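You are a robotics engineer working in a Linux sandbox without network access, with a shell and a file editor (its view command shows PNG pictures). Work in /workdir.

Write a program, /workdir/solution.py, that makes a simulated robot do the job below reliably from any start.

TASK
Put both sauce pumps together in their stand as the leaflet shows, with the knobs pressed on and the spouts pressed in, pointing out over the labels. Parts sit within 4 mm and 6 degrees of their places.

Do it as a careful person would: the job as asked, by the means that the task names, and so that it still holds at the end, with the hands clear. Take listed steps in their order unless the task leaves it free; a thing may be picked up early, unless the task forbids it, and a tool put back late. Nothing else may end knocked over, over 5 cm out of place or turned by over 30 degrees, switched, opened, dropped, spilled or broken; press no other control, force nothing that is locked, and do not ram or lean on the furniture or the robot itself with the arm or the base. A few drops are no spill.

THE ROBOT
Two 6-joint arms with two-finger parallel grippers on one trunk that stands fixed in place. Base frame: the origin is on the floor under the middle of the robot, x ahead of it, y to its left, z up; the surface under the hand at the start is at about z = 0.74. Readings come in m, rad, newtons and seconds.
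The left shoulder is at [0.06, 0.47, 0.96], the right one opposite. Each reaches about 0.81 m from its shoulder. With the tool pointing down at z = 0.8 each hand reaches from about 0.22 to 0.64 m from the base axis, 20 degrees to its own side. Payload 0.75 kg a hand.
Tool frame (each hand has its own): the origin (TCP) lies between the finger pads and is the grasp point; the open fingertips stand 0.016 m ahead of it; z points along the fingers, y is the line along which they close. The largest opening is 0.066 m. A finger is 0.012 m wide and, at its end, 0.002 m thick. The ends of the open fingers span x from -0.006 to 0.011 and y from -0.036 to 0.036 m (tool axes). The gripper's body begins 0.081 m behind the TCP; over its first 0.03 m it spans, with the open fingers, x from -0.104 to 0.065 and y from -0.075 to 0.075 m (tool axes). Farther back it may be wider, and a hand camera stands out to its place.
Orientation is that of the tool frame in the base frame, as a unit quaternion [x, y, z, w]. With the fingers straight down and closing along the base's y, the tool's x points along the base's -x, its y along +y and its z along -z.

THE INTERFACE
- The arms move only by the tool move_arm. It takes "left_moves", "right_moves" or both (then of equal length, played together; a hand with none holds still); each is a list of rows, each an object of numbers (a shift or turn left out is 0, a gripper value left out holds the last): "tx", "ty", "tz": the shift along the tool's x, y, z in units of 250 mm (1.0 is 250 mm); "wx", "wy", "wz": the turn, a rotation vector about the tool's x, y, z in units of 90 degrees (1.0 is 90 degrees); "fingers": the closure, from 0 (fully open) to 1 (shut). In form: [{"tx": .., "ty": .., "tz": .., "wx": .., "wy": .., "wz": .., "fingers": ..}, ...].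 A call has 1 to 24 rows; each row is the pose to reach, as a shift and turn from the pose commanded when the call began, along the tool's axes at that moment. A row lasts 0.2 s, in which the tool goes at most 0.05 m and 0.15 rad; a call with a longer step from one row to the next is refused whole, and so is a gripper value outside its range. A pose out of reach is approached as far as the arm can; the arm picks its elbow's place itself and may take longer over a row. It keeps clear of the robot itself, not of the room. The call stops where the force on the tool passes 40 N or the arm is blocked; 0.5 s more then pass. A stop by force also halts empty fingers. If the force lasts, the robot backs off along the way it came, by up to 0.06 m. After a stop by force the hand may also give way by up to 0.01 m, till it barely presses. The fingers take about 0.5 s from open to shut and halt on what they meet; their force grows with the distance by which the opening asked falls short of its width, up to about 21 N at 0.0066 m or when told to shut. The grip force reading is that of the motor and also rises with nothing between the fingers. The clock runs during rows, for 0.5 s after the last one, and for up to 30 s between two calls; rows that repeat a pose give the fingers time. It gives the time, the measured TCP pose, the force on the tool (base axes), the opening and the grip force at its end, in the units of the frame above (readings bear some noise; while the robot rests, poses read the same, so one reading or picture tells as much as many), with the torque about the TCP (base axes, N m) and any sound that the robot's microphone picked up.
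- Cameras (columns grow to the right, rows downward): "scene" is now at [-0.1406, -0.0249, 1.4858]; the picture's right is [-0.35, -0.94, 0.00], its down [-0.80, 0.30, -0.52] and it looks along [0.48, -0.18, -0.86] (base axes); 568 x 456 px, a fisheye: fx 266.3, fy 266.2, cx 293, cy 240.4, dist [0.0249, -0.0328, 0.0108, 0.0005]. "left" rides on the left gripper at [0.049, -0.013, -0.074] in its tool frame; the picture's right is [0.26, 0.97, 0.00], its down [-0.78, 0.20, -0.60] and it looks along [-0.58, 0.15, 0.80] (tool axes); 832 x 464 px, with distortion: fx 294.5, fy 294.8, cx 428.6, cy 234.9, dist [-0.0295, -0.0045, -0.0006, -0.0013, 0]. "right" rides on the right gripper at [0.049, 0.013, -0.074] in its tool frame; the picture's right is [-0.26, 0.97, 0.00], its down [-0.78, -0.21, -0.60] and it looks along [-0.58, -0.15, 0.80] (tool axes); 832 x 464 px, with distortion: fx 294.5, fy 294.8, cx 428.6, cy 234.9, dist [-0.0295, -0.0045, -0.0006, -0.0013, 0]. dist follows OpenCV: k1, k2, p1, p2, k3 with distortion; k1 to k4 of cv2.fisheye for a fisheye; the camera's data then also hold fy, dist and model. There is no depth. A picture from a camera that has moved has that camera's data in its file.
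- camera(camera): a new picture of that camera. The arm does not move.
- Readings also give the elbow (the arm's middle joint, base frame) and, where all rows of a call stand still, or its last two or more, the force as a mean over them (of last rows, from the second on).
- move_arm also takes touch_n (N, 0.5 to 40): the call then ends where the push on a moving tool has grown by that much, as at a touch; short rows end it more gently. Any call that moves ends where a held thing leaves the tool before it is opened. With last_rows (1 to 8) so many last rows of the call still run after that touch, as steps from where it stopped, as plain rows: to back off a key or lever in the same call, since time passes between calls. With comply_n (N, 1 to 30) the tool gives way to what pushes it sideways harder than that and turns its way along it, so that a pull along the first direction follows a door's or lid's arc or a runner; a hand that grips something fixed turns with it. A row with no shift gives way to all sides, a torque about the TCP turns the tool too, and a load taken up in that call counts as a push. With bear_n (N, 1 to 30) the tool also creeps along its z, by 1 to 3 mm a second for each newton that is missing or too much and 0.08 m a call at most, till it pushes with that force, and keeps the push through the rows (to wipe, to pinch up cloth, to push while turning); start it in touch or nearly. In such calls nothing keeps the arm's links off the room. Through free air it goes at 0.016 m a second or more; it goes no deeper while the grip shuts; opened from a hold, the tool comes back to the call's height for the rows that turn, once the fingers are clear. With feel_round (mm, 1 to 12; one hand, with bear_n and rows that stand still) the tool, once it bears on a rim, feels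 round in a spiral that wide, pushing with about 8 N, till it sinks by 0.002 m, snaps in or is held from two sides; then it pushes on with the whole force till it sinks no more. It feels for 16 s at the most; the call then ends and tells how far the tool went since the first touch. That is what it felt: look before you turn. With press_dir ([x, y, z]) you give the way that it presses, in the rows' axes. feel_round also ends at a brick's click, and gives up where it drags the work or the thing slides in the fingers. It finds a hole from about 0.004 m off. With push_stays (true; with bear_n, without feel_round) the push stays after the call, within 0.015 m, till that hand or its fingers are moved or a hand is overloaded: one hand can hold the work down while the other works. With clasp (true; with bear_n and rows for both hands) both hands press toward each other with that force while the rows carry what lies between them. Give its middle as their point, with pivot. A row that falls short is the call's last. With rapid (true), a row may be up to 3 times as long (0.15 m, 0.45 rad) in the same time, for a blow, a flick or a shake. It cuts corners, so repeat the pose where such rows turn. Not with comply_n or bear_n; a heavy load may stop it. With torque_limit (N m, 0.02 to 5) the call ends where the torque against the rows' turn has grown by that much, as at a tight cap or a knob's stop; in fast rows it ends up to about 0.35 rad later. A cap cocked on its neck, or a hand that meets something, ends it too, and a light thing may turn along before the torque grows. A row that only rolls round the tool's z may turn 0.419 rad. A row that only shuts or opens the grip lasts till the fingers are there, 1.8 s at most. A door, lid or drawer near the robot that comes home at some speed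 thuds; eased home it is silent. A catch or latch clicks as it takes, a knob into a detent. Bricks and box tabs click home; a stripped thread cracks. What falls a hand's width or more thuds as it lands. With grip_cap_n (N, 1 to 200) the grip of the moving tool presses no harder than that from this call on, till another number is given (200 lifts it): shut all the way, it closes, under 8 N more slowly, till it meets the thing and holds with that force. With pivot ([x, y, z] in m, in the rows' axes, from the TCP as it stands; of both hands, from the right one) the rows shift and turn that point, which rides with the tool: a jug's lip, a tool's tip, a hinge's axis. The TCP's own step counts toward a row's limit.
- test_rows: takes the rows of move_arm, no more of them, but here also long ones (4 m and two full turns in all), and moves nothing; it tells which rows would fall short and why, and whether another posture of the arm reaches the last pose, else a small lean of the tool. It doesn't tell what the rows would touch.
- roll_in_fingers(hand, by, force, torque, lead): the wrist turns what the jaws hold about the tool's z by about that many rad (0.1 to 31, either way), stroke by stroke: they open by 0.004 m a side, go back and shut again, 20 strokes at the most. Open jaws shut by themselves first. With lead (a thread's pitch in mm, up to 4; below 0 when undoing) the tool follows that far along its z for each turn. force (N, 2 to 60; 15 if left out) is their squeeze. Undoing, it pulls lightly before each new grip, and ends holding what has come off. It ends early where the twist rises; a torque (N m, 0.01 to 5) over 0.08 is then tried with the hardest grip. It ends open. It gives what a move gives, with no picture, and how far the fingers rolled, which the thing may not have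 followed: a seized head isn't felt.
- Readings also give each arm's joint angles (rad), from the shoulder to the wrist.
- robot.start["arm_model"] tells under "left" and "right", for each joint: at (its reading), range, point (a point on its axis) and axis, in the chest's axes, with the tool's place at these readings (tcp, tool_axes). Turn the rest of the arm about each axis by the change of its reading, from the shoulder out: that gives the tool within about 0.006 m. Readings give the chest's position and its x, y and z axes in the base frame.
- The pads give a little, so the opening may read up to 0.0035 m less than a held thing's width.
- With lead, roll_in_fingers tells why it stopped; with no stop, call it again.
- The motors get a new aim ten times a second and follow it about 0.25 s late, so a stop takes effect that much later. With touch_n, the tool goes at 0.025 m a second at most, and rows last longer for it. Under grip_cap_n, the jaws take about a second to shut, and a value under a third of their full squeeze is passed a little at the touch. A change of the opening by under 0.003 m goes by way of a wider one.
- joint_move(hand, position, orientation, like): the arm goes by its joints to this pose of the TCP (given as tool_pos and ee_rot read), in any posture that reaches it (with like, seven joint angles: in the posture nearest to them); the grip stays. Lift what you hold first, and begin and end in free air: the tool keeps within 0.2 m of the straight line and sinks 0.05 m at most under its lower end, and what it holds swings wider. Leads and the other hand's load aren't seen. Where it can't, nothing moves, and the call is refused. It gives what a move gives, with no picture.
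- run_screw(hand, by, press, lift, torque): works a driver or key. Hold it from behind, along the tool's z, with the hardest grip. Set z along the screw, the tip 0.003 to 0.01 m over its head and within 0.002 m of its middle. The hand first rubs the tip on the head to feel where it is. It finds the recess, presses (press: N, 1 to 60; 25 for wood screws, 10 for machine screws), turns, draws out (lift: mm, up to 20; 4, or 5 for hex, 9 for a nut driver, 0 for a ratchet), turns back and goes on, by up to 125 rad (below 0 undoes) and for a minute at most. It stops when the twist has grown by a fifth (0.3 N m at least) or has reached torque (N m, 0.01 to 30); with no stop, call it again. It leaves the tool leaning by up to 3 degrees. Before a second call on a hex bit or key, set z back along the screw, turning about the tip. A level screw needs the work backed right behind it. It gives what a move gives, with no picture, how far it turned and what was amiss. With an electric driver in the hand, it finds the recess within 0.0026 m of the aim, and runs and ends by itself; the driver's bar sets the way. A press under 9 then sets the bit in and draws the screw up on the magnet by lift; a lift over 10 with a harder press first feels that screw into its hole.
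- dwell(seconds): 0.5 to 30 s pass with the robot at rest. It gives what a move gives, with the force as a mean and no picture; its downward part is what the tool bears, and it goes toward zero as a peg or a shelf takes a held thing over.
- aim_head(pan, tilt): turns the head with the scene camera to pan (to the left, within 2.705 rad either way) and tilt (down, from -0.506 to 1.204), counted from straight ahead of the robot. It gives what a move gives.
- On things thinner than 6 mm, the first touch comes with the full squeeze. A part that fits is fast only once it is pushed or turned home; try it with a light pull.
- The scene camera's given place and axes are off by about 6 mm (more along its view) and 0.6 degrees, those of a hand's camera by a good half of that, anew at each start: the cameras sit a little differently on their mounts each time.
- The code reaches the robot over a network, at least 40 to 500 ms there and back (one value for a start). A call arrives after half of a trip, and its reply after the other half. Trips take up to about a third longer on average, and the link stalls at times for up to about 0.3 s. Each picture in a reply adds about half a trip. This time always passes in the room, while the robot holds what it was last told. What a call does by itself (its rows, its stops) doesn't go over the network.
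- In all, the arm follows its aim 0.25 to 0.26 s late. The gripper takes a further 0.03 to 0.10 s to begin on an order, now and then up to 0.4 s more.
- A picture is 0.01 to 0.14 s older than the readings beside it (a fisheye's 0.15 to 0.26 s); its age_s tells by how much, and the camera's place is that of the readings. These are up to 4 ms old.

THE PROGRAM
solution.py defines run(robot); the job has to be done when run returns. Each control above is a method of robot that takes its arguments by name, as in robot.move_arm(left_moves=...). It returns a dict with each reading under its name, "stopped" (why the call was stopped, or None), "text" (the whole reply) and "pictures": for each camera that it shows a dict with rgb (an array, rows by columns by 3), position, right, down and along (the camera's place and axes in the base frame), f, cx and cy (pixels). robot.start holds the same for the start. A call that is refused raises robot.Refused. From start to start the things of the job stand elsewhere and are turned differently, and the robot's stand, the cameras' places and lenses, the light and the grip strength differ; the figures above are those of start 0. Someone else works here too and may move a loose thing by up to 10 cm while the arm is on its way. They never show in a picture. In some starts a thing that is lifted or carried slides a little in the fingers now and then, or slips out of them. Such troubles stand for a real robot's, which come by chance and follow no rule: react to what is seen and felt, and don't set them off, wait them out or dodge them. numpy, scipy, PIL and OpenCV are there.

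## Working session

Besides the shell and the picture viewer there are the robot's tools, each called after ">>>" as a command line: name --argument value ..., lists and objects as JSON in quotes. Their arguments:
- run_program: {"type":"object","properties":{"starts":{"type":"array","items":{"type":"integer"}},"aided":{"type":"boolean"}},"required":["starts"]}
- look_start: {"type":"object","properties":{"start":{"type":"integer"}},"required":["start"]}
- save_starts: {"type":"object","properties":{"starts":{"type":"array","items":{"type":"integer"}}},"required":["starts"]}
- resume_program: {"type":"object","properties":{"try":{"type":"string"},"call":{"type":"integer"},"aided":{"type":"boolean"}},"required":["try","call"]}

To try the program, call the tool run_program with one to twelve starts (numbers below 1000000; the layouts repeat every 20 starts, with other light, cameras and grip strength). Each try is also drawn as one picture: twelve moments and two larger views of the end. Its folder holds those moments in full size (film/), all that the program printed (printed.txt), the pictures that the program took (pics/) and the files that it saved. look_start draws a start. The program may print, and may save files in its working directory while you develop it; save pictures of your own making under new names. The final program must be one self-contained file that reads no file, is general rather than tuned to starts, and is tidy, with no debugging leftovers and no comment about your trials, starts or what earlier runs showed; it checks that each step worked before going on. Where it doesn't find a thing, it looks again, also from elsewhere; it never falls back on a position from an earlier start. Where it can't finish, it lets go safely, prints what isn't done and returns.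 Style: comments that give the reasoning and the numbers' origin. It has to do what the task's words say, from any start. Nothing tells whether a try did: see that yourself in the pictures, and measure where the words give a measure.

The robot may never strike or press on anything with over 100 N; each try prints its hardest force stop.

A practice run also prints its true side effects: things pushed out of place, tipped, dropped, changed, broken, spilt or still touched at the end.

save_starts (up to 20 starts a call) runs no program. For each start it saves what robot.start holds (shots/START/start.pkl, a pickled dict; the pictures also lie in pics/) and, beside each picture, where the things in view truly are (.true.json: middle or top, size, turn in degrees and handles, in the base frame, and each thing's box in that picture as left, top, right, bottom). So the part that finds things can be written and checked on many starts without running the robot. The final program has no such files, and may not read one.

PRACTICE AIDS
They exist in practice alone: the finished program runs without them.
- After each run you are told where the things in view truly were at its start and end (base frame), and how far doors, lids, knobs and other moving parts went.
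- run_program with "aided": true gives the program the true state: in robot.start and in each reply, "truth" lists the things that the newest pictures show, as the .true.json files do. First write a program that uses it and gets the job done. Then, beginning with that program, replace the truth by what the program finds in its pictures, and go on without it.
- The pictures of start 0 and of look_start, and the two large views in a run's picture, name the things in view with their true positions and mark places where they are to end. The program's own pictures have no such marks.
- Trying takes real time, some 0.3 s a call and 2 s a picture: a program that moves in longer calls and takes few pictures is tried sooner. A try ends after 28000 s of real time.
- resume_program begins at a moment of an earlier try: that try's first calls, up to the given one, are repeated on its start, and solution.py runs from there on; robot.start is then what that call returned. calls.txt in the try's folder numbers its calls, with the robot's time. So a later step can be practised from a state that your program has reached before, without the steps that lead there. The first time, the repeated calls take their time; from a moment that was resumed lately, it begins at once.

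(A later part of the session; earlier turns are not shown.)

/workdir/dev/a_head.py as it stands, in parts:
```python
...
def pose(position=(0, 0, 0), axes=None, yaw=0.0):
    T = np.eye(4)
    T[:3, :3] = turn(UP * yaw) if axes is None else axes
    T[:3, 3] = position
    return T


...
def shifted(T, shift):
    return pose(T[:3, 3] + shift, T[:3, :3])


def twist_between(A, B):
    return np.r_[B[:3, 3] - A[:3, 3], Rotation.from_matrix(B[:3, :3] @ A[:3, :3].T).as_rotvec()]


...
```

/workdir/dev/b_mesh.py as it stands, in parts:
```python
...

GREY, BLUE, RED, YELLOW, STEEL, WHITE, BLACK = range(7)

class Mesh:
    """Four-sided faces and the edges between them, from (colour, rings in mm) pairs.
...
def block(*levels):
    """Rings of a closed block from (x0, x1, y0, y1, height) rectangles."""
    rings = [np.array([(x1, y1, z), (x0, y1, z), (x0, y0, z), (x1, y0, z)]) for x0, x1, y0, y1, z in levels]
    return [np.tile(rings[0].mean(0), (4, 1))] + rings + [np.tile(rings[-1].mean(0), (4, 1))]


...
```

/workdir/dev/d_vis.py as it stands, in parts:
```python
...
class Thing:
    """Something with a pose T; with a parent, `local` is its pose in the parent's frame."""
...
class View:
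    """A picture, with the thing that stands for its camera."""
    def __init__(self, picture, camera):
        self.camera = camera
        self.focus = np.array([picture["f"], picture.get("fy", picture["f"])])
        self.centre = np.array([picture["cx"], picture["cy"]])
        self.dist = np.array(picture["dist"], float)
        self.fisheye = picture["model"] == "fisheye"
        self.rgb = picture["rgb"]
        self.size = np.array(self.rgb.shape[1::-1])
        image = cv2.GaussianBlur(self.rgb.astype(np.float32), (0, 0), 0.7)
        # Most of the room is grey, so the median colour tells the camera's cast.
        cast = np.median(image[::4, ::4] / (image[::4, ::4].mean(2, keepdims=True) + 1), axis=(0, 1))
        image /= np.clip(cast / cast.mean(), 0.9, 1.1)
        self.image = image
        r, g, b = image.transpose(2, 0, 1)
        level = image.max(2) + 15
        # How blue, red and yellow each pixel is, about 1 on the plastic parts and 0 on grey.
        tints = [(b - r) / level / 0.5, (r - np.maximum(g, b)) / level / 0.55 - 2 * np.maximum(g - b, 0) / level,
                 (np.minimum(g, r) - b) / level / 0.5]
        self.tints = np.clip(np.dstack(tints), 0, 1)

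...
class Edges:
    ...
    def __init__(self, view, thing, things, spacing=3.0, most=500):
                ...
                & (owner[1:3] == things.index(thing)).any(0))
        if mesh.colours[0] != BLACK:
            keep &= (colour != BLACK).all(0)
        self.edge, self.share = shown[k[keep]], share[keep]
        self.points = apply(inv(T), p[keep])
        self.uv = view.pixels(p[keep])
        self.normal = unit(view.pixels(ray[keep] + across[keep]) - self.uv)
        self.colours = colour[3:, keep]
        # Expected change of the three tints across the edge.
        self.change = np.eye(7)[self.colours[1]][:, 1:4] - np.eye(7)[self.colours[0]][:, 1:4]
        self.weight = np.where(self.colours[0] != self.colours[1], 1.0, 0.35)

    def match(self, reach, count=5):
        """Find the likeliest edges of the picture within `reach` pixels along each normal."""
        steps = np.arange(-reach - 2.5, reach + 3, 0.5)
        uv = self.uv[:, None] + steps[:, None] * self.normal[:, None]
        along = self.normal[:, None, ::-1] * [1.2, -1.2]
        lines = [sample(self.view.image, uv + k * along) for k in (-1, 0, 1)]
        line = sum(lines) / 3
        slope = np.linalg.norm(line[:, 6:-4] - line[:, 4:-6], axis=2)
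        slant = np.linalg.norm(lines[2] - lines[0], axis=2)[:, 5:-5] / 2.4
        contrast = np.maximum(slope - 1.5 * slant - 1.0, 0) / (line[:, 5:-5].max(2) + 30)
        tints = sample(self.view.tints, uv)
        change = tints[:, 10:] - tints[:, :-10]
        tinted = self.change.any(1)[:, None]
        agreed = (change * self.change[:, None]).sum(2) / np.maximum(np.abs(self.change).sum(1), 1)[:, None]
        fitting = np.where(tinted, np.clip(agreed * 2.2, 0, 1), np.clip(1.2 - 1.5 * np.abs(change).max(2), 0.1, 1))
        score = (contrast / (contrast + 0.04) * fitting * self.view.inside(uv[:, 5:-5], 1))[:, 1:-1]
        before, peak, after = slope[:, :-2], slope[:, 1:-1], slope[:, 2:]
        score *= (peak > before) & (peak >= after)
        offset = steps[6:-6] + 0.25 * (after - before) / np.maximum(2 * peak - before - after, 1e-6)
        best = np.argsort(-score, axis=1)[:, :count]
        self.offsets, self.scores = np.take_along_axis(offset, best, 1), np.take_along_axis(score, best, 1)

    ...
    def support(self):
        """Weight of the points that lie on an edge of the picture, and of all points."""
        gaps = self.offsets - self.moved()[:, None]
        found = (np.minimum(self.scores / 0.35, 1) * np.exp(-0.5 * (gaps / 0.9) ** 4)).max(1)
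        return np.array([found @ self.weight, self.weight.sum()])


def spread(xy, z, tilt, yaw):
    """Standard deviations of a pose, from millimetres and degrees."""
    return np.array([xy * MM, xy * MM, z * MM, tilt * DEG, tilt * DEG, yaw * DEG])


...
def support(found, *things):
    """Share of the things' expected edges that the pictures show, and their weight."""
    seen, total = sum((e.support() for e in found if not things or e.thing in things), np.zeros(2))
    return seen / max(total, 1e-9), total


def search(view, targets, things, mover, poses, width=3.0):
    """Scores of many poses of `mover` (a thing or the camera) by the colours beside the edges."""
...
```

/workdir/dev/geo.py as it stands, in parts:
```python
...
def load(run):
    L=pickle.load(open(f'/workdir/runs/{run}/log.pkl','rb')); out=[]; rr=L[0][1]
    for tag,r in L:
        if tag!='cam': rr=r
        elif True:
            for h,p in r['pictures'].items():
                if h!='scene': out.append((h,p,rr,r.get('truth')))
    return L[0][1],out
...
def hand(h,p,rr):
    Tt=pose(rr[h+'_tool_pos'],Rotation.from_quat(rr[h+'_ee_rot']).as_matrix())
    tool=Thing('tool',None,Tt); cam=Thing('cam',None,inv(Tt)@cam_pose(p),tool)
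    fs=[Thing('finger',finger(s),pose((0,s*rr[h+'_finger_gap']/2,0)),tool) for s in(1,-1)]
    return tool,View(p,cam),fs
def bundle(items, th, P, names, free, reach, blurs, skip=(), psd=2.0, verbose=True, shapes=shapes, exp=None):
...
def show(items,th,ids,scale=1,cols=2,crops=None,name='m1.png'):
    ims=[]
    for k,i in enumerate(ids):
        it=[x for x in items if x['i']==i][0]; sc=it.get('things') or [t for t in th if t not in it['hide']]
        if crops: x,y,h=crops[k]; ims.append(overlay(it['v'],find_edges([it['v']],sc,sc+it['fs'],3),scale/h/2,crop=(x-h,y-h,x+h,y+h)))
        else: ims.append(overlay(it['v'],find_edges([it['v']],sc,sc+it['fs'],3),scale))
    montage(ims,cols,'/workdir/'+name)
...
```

View /workdir/m1.png

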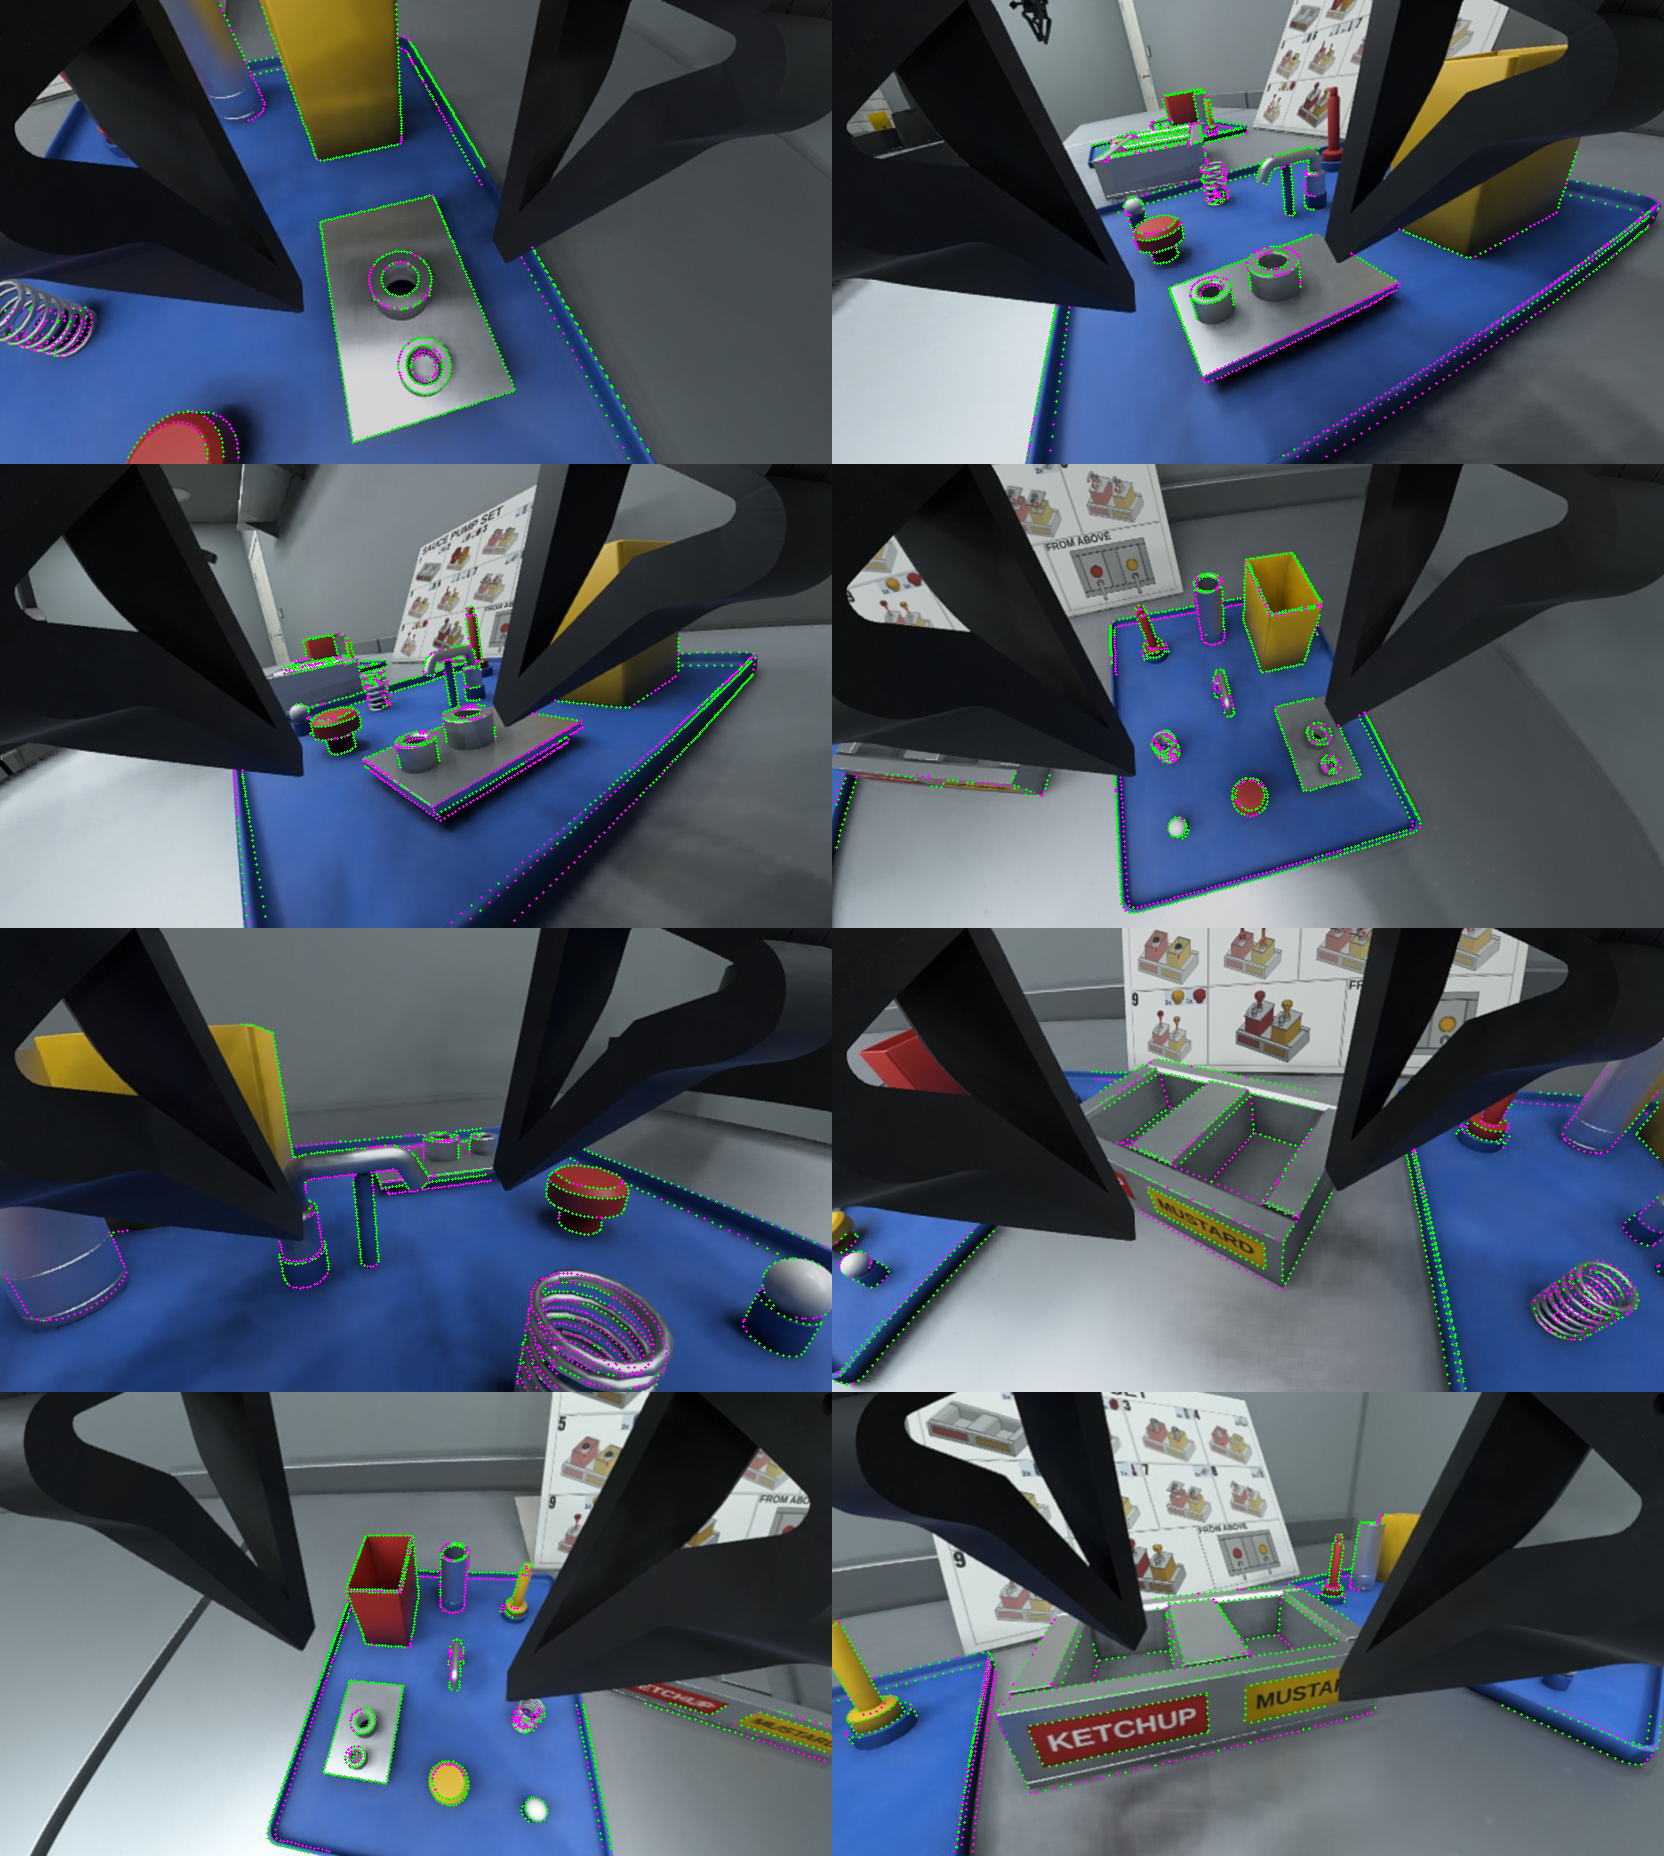

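```bash
cd /workdir; export OMP_NUM_THREADS=1; cat > /tmp/t.py <<'E'
import cv2,numpy as np
ims=[]
for f in ['runs/006_start0/pics/116_right.png','runs/006_start0/pics/119_right.png','runs/006_start0/pics/121_right.png','runs/006_start0/pics/111_right.png']:
    im=cv2.imread(f)[::-1,::-1]; im=(255*(im/255.)**0.5).astype(np.uint8); ims.append(im)
cv2.imwrite('m1.png',np.vstack([np.hstack(ims[:2]),np.hstack(ims[2:])]))
E
python3 /tmp/t.py; ls runs/005_start0/pics | grep png; grep -n -B3 -A12 "gripper\|side" dev/e2.py | head -60
```

```text
000_left.png
000_right.png
000_scene.png
003_left.png
105_right.png
108_right.png
110_right.png
114_right.png
20-    a.mv(p0,R0)
21-    for i in range(3):
22-        a.r=robot.dwell(seconds=2); print('dwell',(a.p-p0)*1000,a.q)
23:    # stand: fingers shut inside the right well, pull toward the robot
24-    c=np.array([0.525,-0.061,0])+Rz(-16)@[0,-0.045,0]
25-    a.mv([c[0],c[1],0.85],tool_R(30,20),fing=1)
26-    a.cam()
27-    a.mv([c[0],c[1],0.795],step=0.01); print(a.r['text'])
28-    a.cam()
29-    r=a.mv(a.cp+Rz(-16)@[-0.07,0,0],step=0.005,touch_n=15); print(r['text'])
30-    a.cam()
31-    a.mv(a.cp); print(a.r['text'])
32-    a.mv(a.cp+[0.01,0,0.08]); print(a.r['text'])
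33-    a.cam()
34-    flush()
```

View /workdir/m1.png

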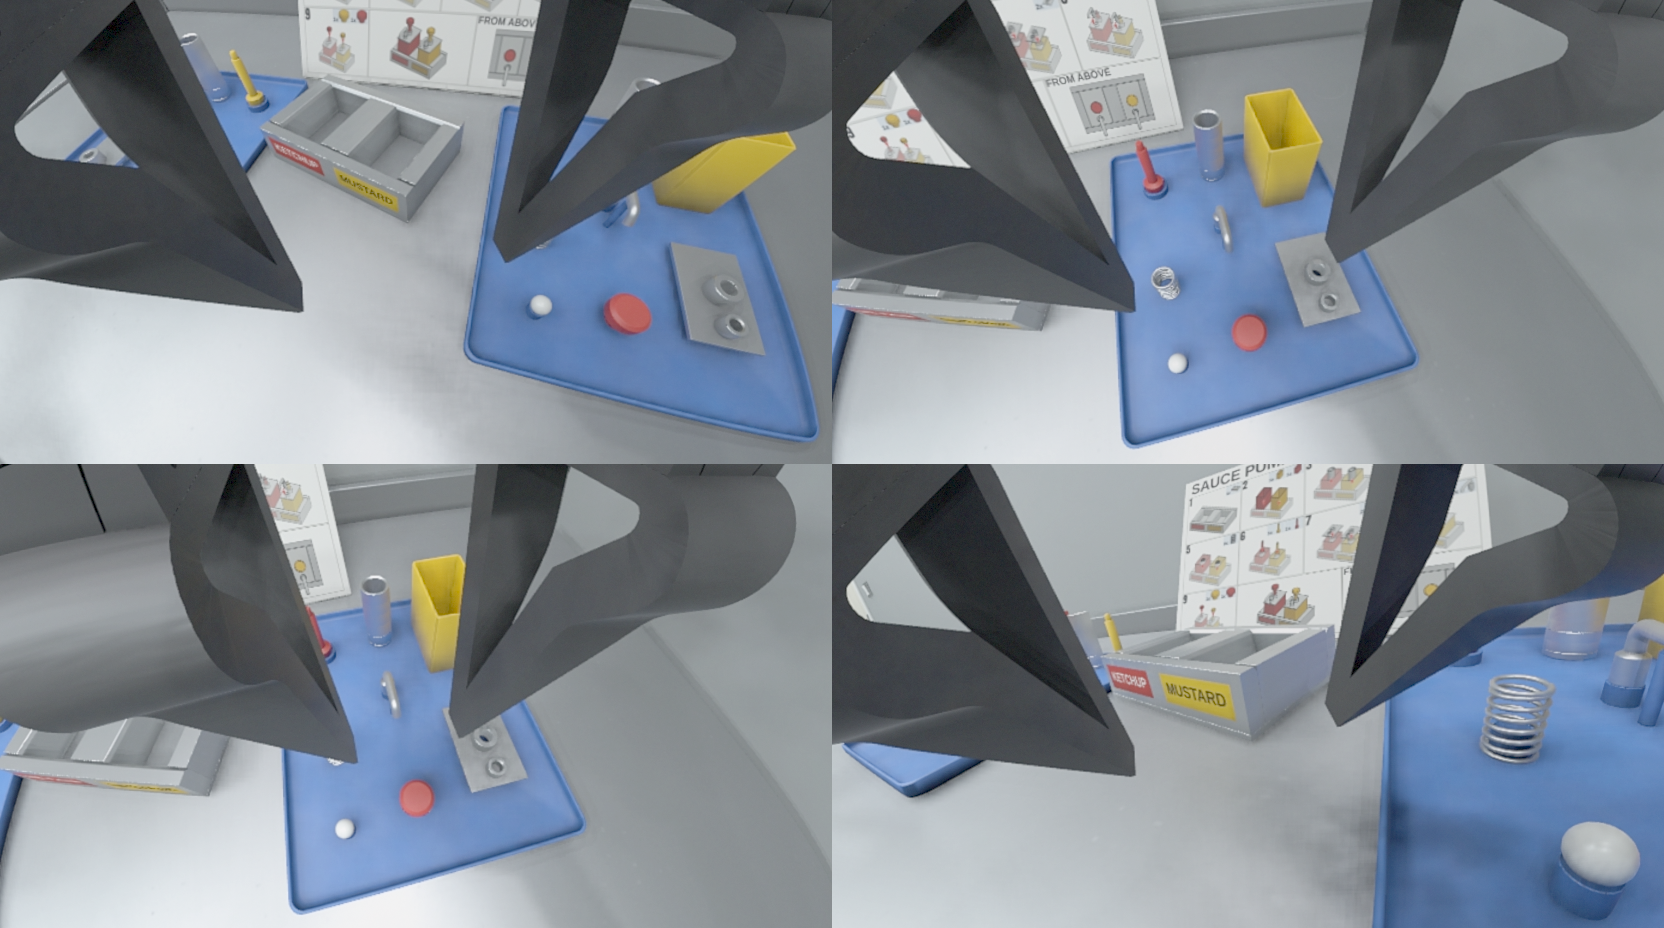

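```bash
cd /workdir; export OMP_NUM_THREADS=1; cat > /tmp/t.py <<'E'
import cv2,numpy as np
ims=[]
for f in ['runs/005_start0/pics/003_left.png','runs/006_start0/pics/124_right.png','runs/005_start0/pics/105_right.png','shots/7/pics/000_left.png']:
    im=cv2.imread(f)[::-1,::-1]; im=(255*(im/255.)**0.5).astype(np.uint8); ims.append(im)
ims[0]=cv2.resize(ims[0][100:332,208:624],None,fx=2,fy=2,interpolation=cv2.INTER_CUBIC)
cv2.imwrite('m1.png',np.vstack([np.hstack(ims[:2]),np.hstack(ims[2:])]))
exec(open('dev/geo.py').read())
for i in range(20):
    s=pickle.load(open(f'shots/{i}/start.pkl','rb'))
    print(i,[(s[h+'_finger_gap'],s['pictures'][h]['f'],s['pictures'][h]['cx'],np.round(hand(h,s['pictures'][h],s)[1].camera.local[:3,3]*1000,1)) for h in('left','right')],s['pictures']['left']['rgb'].shape,s['pictures']['scene']['rgb'].shape,s['pictures']['scene']['f'],s['pictures']['scene']['model'])
E
python3 /tmp/t.py
```

```text
0 [(0.0659, 294.5, 428.6, array([ 48.6, -12.9, -74.8])), (0.0661, 294.5, 428.6, array([ 48.9,  12.7, -72.7]))] (464, 832, 3) (456, 568, 3) 266.3 fisheye
1 [(0.0664, 294.5, 428.6, array([ 48.6, -13.3, -74.6])), (0.0659, 294.5, 428.6, array([ 47.9,  12.8, -72.5]))] (464, 832, 3) (456, 568, 3) 266.3 fisheye
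2 [(0.0661, 294.5, 428.6, array([ 48.4, -12.7, -74.7])), (0.0659, 294.5, 428.6, array([ 48.1,  12.4, -72.6]))] (464, 832, 3) (456, 568, 3) 266.3 fisheye
3 [(0.0657, 294.5, 428.6, array([ 48.5, -13.1, -75. ])), (0.0663, 294.5, 428.6, array([ 48.2,  13.5, -72.7]))] (464, 832, 3) (456, 568, 3) 266.3 fisheye
4 [(0.0661, 294.5, 428.6, array([ 48.6, -12.8, -74.7])), (0.0662, 294.5, 428.6, array([ 47.9,  13.1, -72.8]))] (464, 832, 3) (456, 568, 3) 266.3 fisheye
5 [(0.0659, 294.5, 428.6, array([ 48.4, -12.6, -74.3])), (0.0659, 294.5, 428.6, array([ 48.4,  12.7, -72.8]))] (464, 832, 3) (456, 568, 3) 266.3 fisheye
6 [(0.066, 294.5, 428.6, array([ 50.4, -13.2, -73.2])), (0.0661, 294.5, 428.6, array([ 48.9,  13. , -73. ]))] (464, 832, 3) (456, 568, 3) 266.3 fisheye
7 [(0.066, 294.5, 428.6, array([ 48.7, -13.1, -74.3])), (0.066, 294.5, 428.6, array([ 48.7,  12.4, -72.7]))] (464, 832, 3) (456, 568, 3) 266.3 fisheye
8 [(0.066, 294.5, 428.6, array([ 48.6, -13.1, -74.9])), (0.0661, 294.5, 428.6, array([ 48.1,  13.4, -72.4]))] (464, 832, 3) (456, 568, 3) 266.3 fisheye
9 [(0.0659, 294.5, 428.6, array([ 48.5, -12.8, -74.5])), (0.0659, 294.5, 428.6, array([ 48.2,  13.3, -72.6]))] (464, 832, 3) (456, 568, 3) 266.3 fisheye
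10 [(0.0657, 294.5, 428.6, array([ 48.4, -12.9, -74.7])), (0.0661, 294.5, 428.6, array([ 48.9,  12.8, -72.6]))] (464, 832, 3) (456, 568, 3) 266.3 fisheye
11 [(0.0662, 294.5, 428.6, array([ 48.5, -13. , -75. ])), (0.0658, 294.5, 428.6, array([ 48.9,  13.5, -72.3]))] (464, 832, 3) (456, 568, 3) 266.3 fisheye
12 [(0.0663, 294.5, 428.6, array([ 48.5, -12.7, -75. ])), (0.066, 294.5, 428.6, array([ 49. ,  13.8, -72.3]))] (464, 832, 3) (456, 568, 3) 266.3 fisheye
13 [(0.0663, 294.5, 428.6, array([ 48.6, -12.4, -75. ])), (0.066, 294.5, 428.6, array([ 48.6,  12.9, -71.2]))] (464, 832, 3) (456, 568, 3) 266.3 fisheye
14 [(0.0659, 294.5, 428.6, array([ 48.7, -13. , -74.9])), (0.066, 294.5, 428.6, array([ 49.2,  13. , -72.6]))] (464, 832, 3) (456, 568, 3) 266.3 fisheye
15 [(0.0661, 294.5, 428.6, array([ 48.6, -12.9, -74.8])), (0.066, 294.5, 428.6, array([ 48.3,  13. , -72.6]))] (464, 832, 3) (456, 568, 3) 266.3 fisheye
16 [(0.066, 294.5, 428.6, array([ 48.6, -13. , -74.9])), (0.0663, 294.5, 428.6, array([ 48.6,  12.6, -72.2]))] (464, 832, 3) (456, 568, 3) 266.3 fisheye
17 [(0.066, 294.5, 428.6, array([ 48.6, -12.9, -74.9])), (0.0657, 294.5, 428.6, array([ 48.5,  13.3, -72.7]))] (464, 832, 3) (456, 568, 3) 266.3 fisheye
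18 [(0.066, 294.5, 428.6, array([ 48.7, -12.7, -74.9])), (0.0661, 294.5, 428.6, array([ 49.3,  12.6, -72.3]))] (464, 832, 3) (456, 568, 3) 266.3 fisheye
19 [(0.0662, 294.5, 428.6, array([ 48.5, -12.6, -74.9])), (0.0659, 294.5, 428.6, array([ 48.7,  12.5, -73. ]))] (464, 832, 3) (456, 568, 3) 266.3 fisheye
```

View /workdir/m1.png

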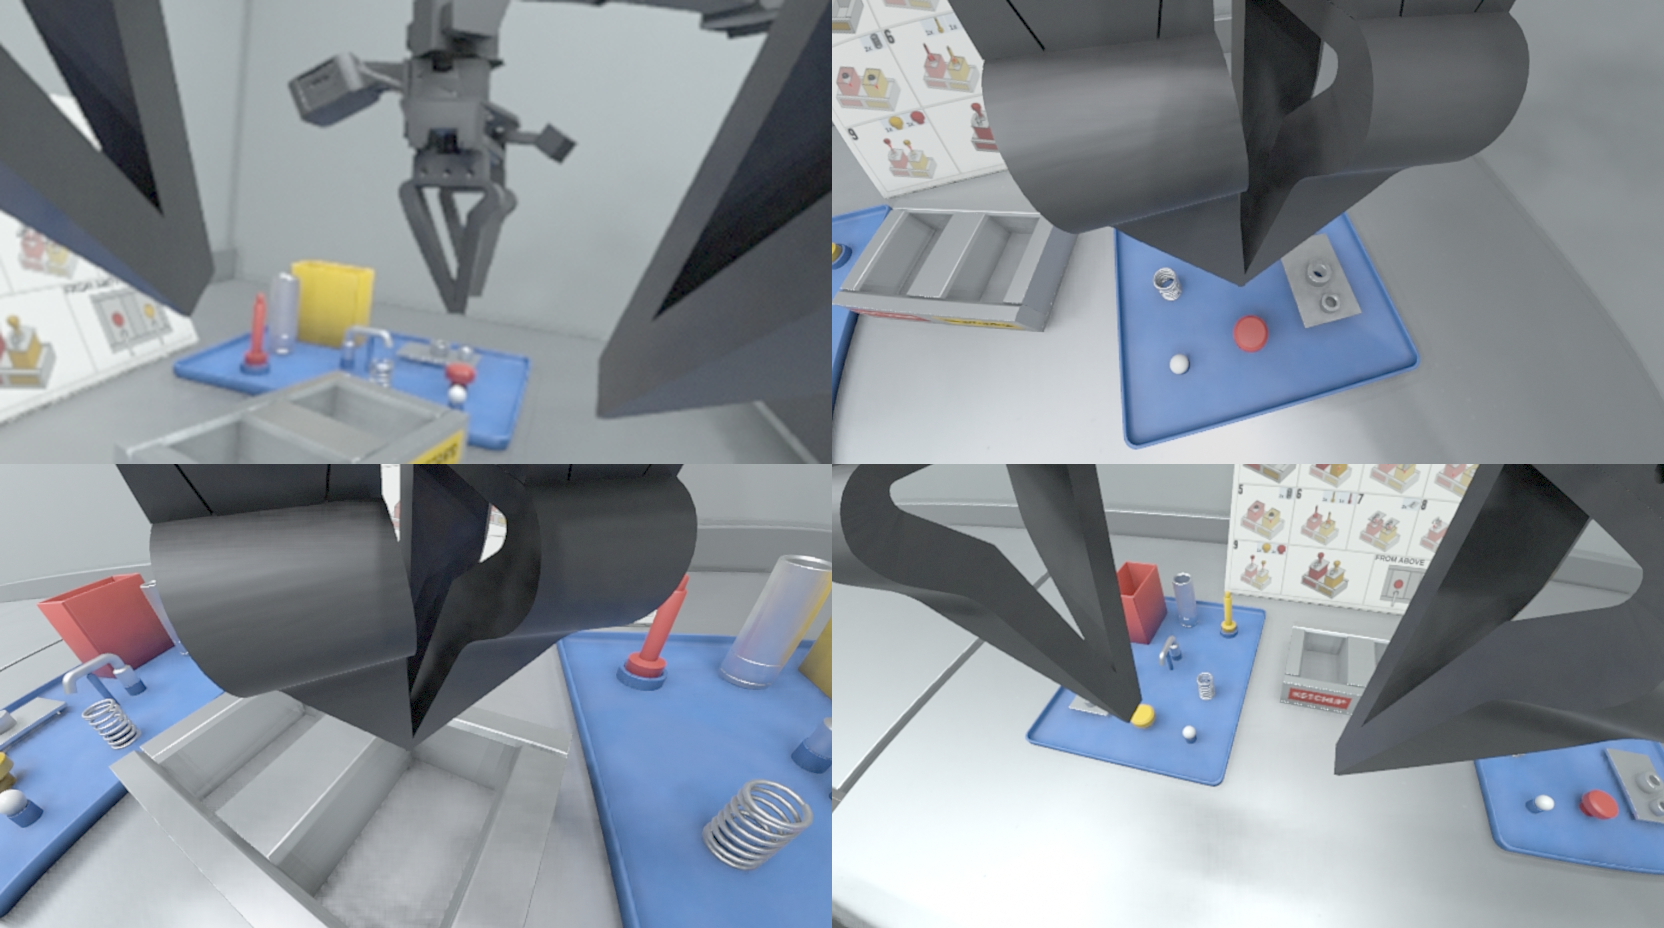

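```bash
cd /workdir; export OMP_NUM_THREADS=1; cat > /tmp/t.py <<'E'
exec(open('dev/geo.py').read())
from scipy.optimize import least_squares
def mount(h):
    s=1 if h=='right' else -1
    U,_,Vt=np.linalg.svd(np.array([[-.26*s,.97,0],[-.78,-.205*s,-.6],[-.58,-.15*s,.8]]).T)
    return pose((.049,.013*s,-.074),U@Vt)
for h in('left','right'):
    ms=[];acc=0
    for i in range(20):
        s=pickle.load(open(f'shots/{i}/start.pkl','rb'))
        tool,v,fs=hand(h,s['pictures'][h],s); ms.append(twist_between(mount(h),v.camera.local))
        acc=acc+(v.rgb.max(2)<60)/20
    print(h,np.mean(ms,0)*1000,np.std(ms,0)*1000)
    cv2.imwrite(f'/tmp/{h}.png',(acc*255).astype(np.uint8)[::-1,::-1])
cv2.imwrite('m1.png',np.hstack([cv2.imread('/tmp/left.png'),cv2.imread('/tmp/right.png')]))
st,V=load('006_start0')
for h,p,rr,tr in V:
    tool,v,fs=hand(h,p,rr); print(h,np.round(twist_between(mount(h),v.camera.local)*1000,1))
E
python3 /tmp/t.py
```

```text
left [-0.333  0.092 -0.693 -0.255  2.023 -0.205] [0.398 0.22  0.409 0.922 0.907 1.075]
right [-0.434 -0.042  1.451  1.219  1.782  0.828] [0.406 0.392 0.367 1.119 1.302 0.859]
right [-0.4 -0.4  1.5  0.5  2.   1.6]
right [-0.1 -0.6  0.9  0.6  2.3  0.3]
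right [ 0.  -0.6  1.6  2.4 -1.1  1. ]
right [ 0.6 -0.6  1.4  2.   0.3  0.7]
right [ 0.4 -0.5  1.1  2.2  1.8  1.5]
right [ 0.4 -0.9  1.   1.7  0.2  0.3]
right [ 0.9 -0.2  0.6  2.3  0.9  0.7]
right [ 0.6 -0.4  1.2  0.   0.9  0.3]
right [-0.5 -0.7  1.3 -1.3  0.7  1.8]
right [ 0.2 -0.5  1.2 -0.8  1.   2.1]
right [-0.2 -0.9  1.4  0.7  0.4 -0.1]
right [-0.3 -0.7  1.3  0.4  1.2  1.5]
right [ 0.4 -0.8  0.9  0.2  1.2  0.9]
right [0.7 0.  1.  3.4 2.5 0.9]
right [0.7 0.3 0.8 4.4 1.5 0.8]
right [ 0.5 -0.7  1.   2.2  1.4 -0.7]
right [ 0.3 -0.4  1.   0.5  2.3  1. ]
right [ 0.2 -0.6  1.2  1.4  0.1  1. ]
right [ 0.1 -0.9  1.3  0.6  1.9  2. ]
right [ 0.4 -0.6  1.2  2.   1.   1.5]
right [0.4 0.2 1.1 3.  2.9 0.1]
right [-0.2 -0.7  1.2  2.1 -0.4  0.7]
right [ 0.4 -0.5  0.9  1.4  1.1  1.1]
right [-0.2 -0.2  1.2  2.8  2.4  1. ]
right [-0.4 -0.6  1.2  0.1  0.7  1.2]
right [-0.3 -1.   1.3  0.2 -0.6  0.7]
right [-0.4 -0.5  1.2  1.2 -0.5  2.4]
left [-0.5  0.3 -0.7  0.6 -0.6  0.2]
left [-0.3 -0.  -1.  -0.2  1.7 -0.1]
left [-0.5 -0.  -0.8 -1.2  0.6  0.4]
left [-0.9  0.2 -0.3  0.1 -0.7  0.8]
left [-0.8  0.5 -0.7  0.   0.6  2.3]
left [-0.8  0.3 -0.8  0.3  0.7  0.8]
left [-0.7  0.1 -0.6 -1.8  0.8  1.1]
```

View /workdir/m1.png

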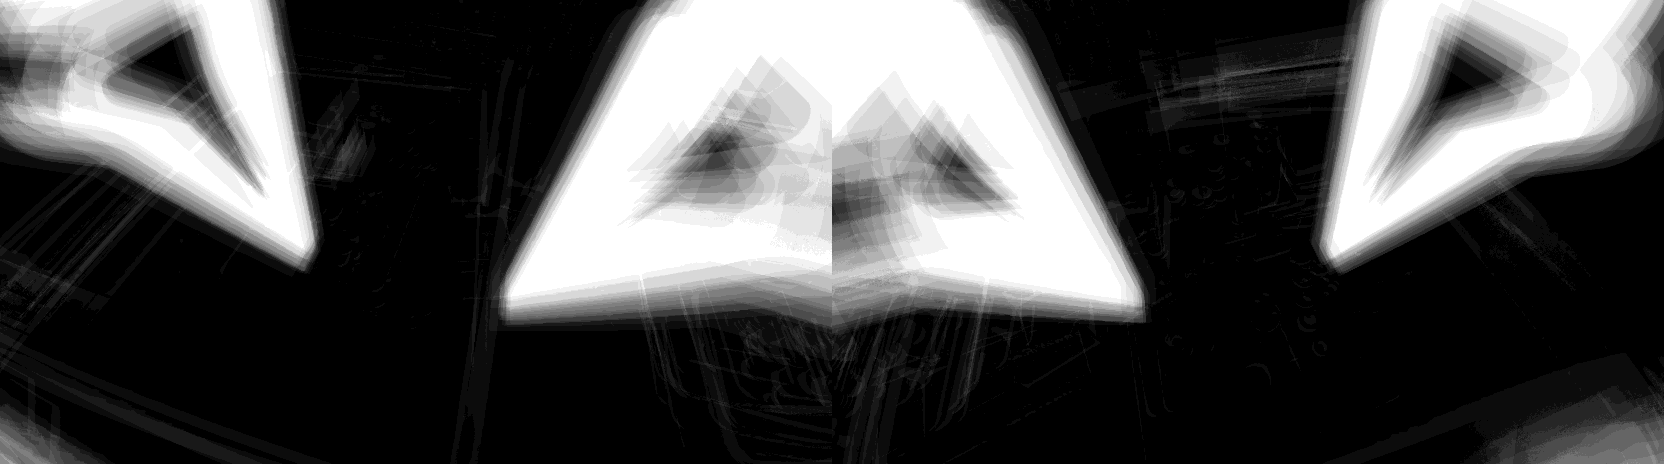

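```bash
cd /workdir; export OMP_NUM_THREADS=1; cp /tmp/s3.pkl dev/state3.pkl
python3 - <<'E'
import re
s=open('dev/b_mesh.py').read()
s=s.replace("GREY, BLUE, RED, YELLOW, STEEL, WHITE, BLACK = range(7)","GREY, BLUE, RED, YELLOW, BLACK, STEEL, WHITE = range(7)")
open('dev/b_mesh.py','w').write(s)
s=open('dev/d_vis.py').read()
s=s.replace("""        # How blue, red and yellow each pixel is, about 1 on the plastic parts and 0 on grey.
""","""        # How blue, red, yellow and black each pixel is: about 1 on such things and 0 on grey.
""")
s=s.replace("""                 (np.minimum(g, r) - b) / level / 0.5]""","""                 (np.minimum(g, r) - b) / level / 0.5, 2 - 2 * level / np.percentile(level[::4, ::4], 70)]""")
s=s.replace("""        # Expected change of the three tints across the edge.
        self.change = np.eye(7)[self.colours[1]][:, 1:4] - np.eye(7)[self.colours[0]][:, 1:4]""","""        # Expected change of the tints across the edge.
        self.change = np.eye(7)[self.colours[1]][:, 1:5] - np.eye(7)[self.colours[0]][:, 1:5]""")
s=s.replace("""        fitting = np.where(tinted, np.clip(agreed * 2.2, 0, 1), np.clip(1.2 - 1.5 * np.abs(change).max(2), 0.1, 1))""","""        plain = np.clip(1.2 - 1.5 * np.abs(change[..., :3]).max(2), 0.1, 1)
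        fitting = np.where(tinted, np.clip(agreed * 2.2, 0, 1), plain)""")
open('dev/d_vis.py','w').write(s)
E
cat > /tmp/t.py <<'E'
exec(open('dev/geo.py').read())
def mount(h):
    s=1 if h=='right' else -1
    U,_,Vt=np.linalg.svd(np.array([[-.26*s,.97,0],[-.78,-.205*s,-.6],[-.58,-.15*s,.8]]).T)
    return pose((.049,.013*s,-.074),U@Vt)
F=dict(fz=16,f0=-6,f1=6,ft=1,a0=-21,a1=21,at=18,fy=0)
def fshapes(F):
    g=type('g',(),F); M={}
    for nm,s in(('f+',1),('f-',-1)):
        M[nm]=Mesh((BLACK,block(*[(x0,x1,*sorted((s*g.fy,s*(t+g.fy))),z) for z,x0,x1,t in[(-30,g.a0,g.a1,g.at),(g.fz,g.f0,g.f1,g.ft)]])[1:]),crease=np.pi)
    return M
M=fshapes(F); items=[]; th=[]
def add(h,p,gap,cam=None):
    cam=cam or Thing('cam',None,mount(h)); v=View(p,cam)
    fs=[Thing(nm,M[nm],pose((0,s*gap/2,0))) for nm,s in(('f+',1),('f-',-1))]; th.extend(fs)
    items.append(dict(i=len(items),h=h,v=v,fs=[],things=fs,cam=cam)); return cam
for i in range(20):
    s=pickle.load(open(f'shots/{i}/start.pkl','rb'))
    for h in('left','right'): add(h,s['pictures'][h],0.066)
for it in items:
    cam=it['cam']; g=np.arange(-8,8.1,2)*MM
    hy=[shifted(cam.T,np.array([a,b,c])) for a in g for b in g for c in g]
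    sc=search(it['v'],it['things'],it['things'],cam,hy,width=4); cam.T=hy[np.argmax(sc)]
st,V=load('006_start0')
for k in(25,26,22): print(V[k][2]['right_finger_gap']); add('right',V[k][1],V[k][2]['right_finger_gap'],items[1]['cam'])
ex={it['cam']:mount(it['h']) for it in items}
for reach,bl in[(12,[7,5,3,2]),(8,[4,3,2,1.5]),(5,[2,1.5,1,1]),(3,[1.2,1,.8,.7]),(3,[1,.8,.7,.7]),(3,[1,.8,.7,.7])]:
    found=bundle(items,th,F,'fz f0 f1 a0 a1 at fy'.split(),{it['cam']:spread(3,3,.4,.4) for it in items},reach,bl,shapes=fshapes,exp=ex,psd=3)
tw=np.array([twist_between(mount(it['h']),it['cam'].T) for it in items[:40]])*1000
print(np.round(tw,1)); print(tw[::2].mean(0),tw[1::2].mean(0),tw.std(0))
print([round(support([e for e in found if e.view is it['v']])[0],2) for it in items])
show(items,th,[0,1,4,7,40,41])
E
python3 /tmp/t.py
```

```text
0.0328
0.0
0.0661
fz=21.33(0.86) f0=-2.93(0.62) f1=6.59(0.56) a0=-10.97(0.83) a1=19.11(0.56) at=17.52(0.95) fy=1.60(0.28) | support 0.557
fz=22.48(0.59) f0=-3.71(0.53) f1=6.93(0.50) a0=-13.16(0.59) a1=19.77(0.49) at=16.47(0.40) fy=1.86(0.18) | support 0.779
fz=24.88(0.46) f0=-4.69(0.51) f1=6.15(0.49) a0=-14.37(0.55) a1=20.25(0.48) at=14.99(0.30) fy=2.50(0.14) | support 0.846
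fz=27.18(0.37) f0=-5.94(0.50) f1=5.16(0.48) a0=-15.85(0.52) a1=20.20(0.47) at=14.21(0.22) fy=3.29(0.13) | support 0.886
fz=29.20(0.37) f0=-7.01(0.50) f1=4.33(0.48) a0=-17.17(0.52) a1=20.02(0.47) at=13.96(0.22) fy=3.97(0.12) | support 0.895
fz=30.49(0.37) f0=-7.63(0.50) f1=3.85(0.49) a0=-17.92(0.53) a1=19.95(0.47) at=13.94(0.21) fy=4.35(0.13) | support 0.895
[[ -0.6   1.9   8.5  19.1   5.9   4.7]
 [ -1.1  -2.    6.9 -23.7   3.8 -11.4]
 [  2.8   2.2   5.4  22.4  16.8   6.4]
 [ -4.   -2.8   6.6 -24.6  -7.4  -6.2]
 [ -1.1   1.7   0.8  20.3  -2.2   8.6]
 [  1.5  -0.3   1.7 -21.9   9.1 -12. ]
 [  0.7   2.6   4.7  21.6   7.4   1.1]
 [ -1.3  -0.3  -0.3 -25.6  -8.7  -5.6]
 [  1.9   1.4   2.4  23.2   7.1   4.5]
 [  2.2   3.2   1.  -33.    6.1 -12. ]
 [ -2.3   0.9   2.1  14.9  -5.3  -7.5]
 [ -1.7   1.3  -1.  -24.8  -7.8  -8.5]
 [ -4.9  -0.7   2.4  31.1 -10.8  -4.5]
 [  2.1  -0.9  -2.2 -26.7   2.7  -2.4]
 [ -1.4   1.1   9.2  26.    1.9   3.2]
 [ -0.1  -2.5   1.7 -22.   -0.1  -8.2]
 [  4.    2.5   3.2  21.7  11.6   2.8]
 [ -0.5  -1.9  -2.1 -22.   -5.7  -3.3]
 [ -1.4   2.3   1.7  20.3  -1.    6.1]
 [ -0.1   4.   -7.5 -20.3  -9.    7.2]
 [  5.4  -1.2  -2.   28.7  11.3   3.2]
 [  2.6  -1.1   1.8 -19.5   9.3  -8.9]
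 [  0.3   1.2   1.7  19.6  -1.1   9.6]
 [ -3.   -0.2   3.1 -28.4  -7.8  -9.6]
 [ -1.7   3.5   2.2  18.2  -8.3  -0.4]
 [ -0.3  -6.1   5.5 -17.6   3.4  -3.5]
 [  1.1   3.9   3.6  15.8   4.2   3. ]
 [  4.6  -2.   -5.6 -21.2   7.5  -5.3]
 [ -1.3   1.8   3.2  25.6   0.1   0.7]
 [  2.3  -0.1   1.6 -28.8   6.   -5.5]
 [ -4.2   2.3  10.5  22.9  -8.3   8.8]
 [  1.9  -4.9   2.7 -16.9   7.5  -4.3]
 [ -1.9   1.3   5.5  25.1   0.6  10. ]
 [  1.1   0.1  -2.  -26.8   0.   -5.7]
 [ -4.    2.9   5.4  22.2  -5.2  -0.8]
 [  3.8  -1.4  -1.3 -23.6   9.   -2.1]
 [ -1.9   2.8   1.7  20.4  -7.5   1.8]
 [  0.4  -2.   -2.4 -24.   -0.4  -8.7]
 [  2.   -1.   -0.3  23.4   7.    7.3]
 [ -0.1  -2.5   0.5 -25.6  -1.7  -5.8]]
[-0.431  1.669  3.588 22.123  1.219  3.428] [  0.528  -1.118   0.439 -23.864   0.798  -6.087] [ 2.439  2.339  3.681 23.31   6.935  6.45 ]
[np.float64(0.98), np.float64(0.95), np.float64(0.89), np.float64(0.99), np.float64(0.93), np.float64(0.97), np.float64(0.99), np.float64(0.93), np.float64(0.92), np.float64(0.9), np.float64(0.68), np.float64(0.94), np.float64(0.92), np.float64(0.9), np.float64(0.91), np.float64(0.94), np.float64(0.9), np.float64(0.94), np.float64(0.87), np.float64(0.68), np.float64(0.91), np.float64(0.94), np.float64(0.88), np.float64(0.96), np.float64(0.95), np.float64(0.98), np.float64(0.94), np.float64(0.93), np.float64(0.93), np.float64(0.94), np.float64(0.96), np.float64(0.98), np.float64(0.97), np.float64(0.94), np.float64(0.91), np.float64(0.97), np.float64(0.93), np.float64(0.91), np.float64(0.87), np.float64(0.95), np.float64(0.36), np.float64(0.07), np.float64(0.93)]
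```

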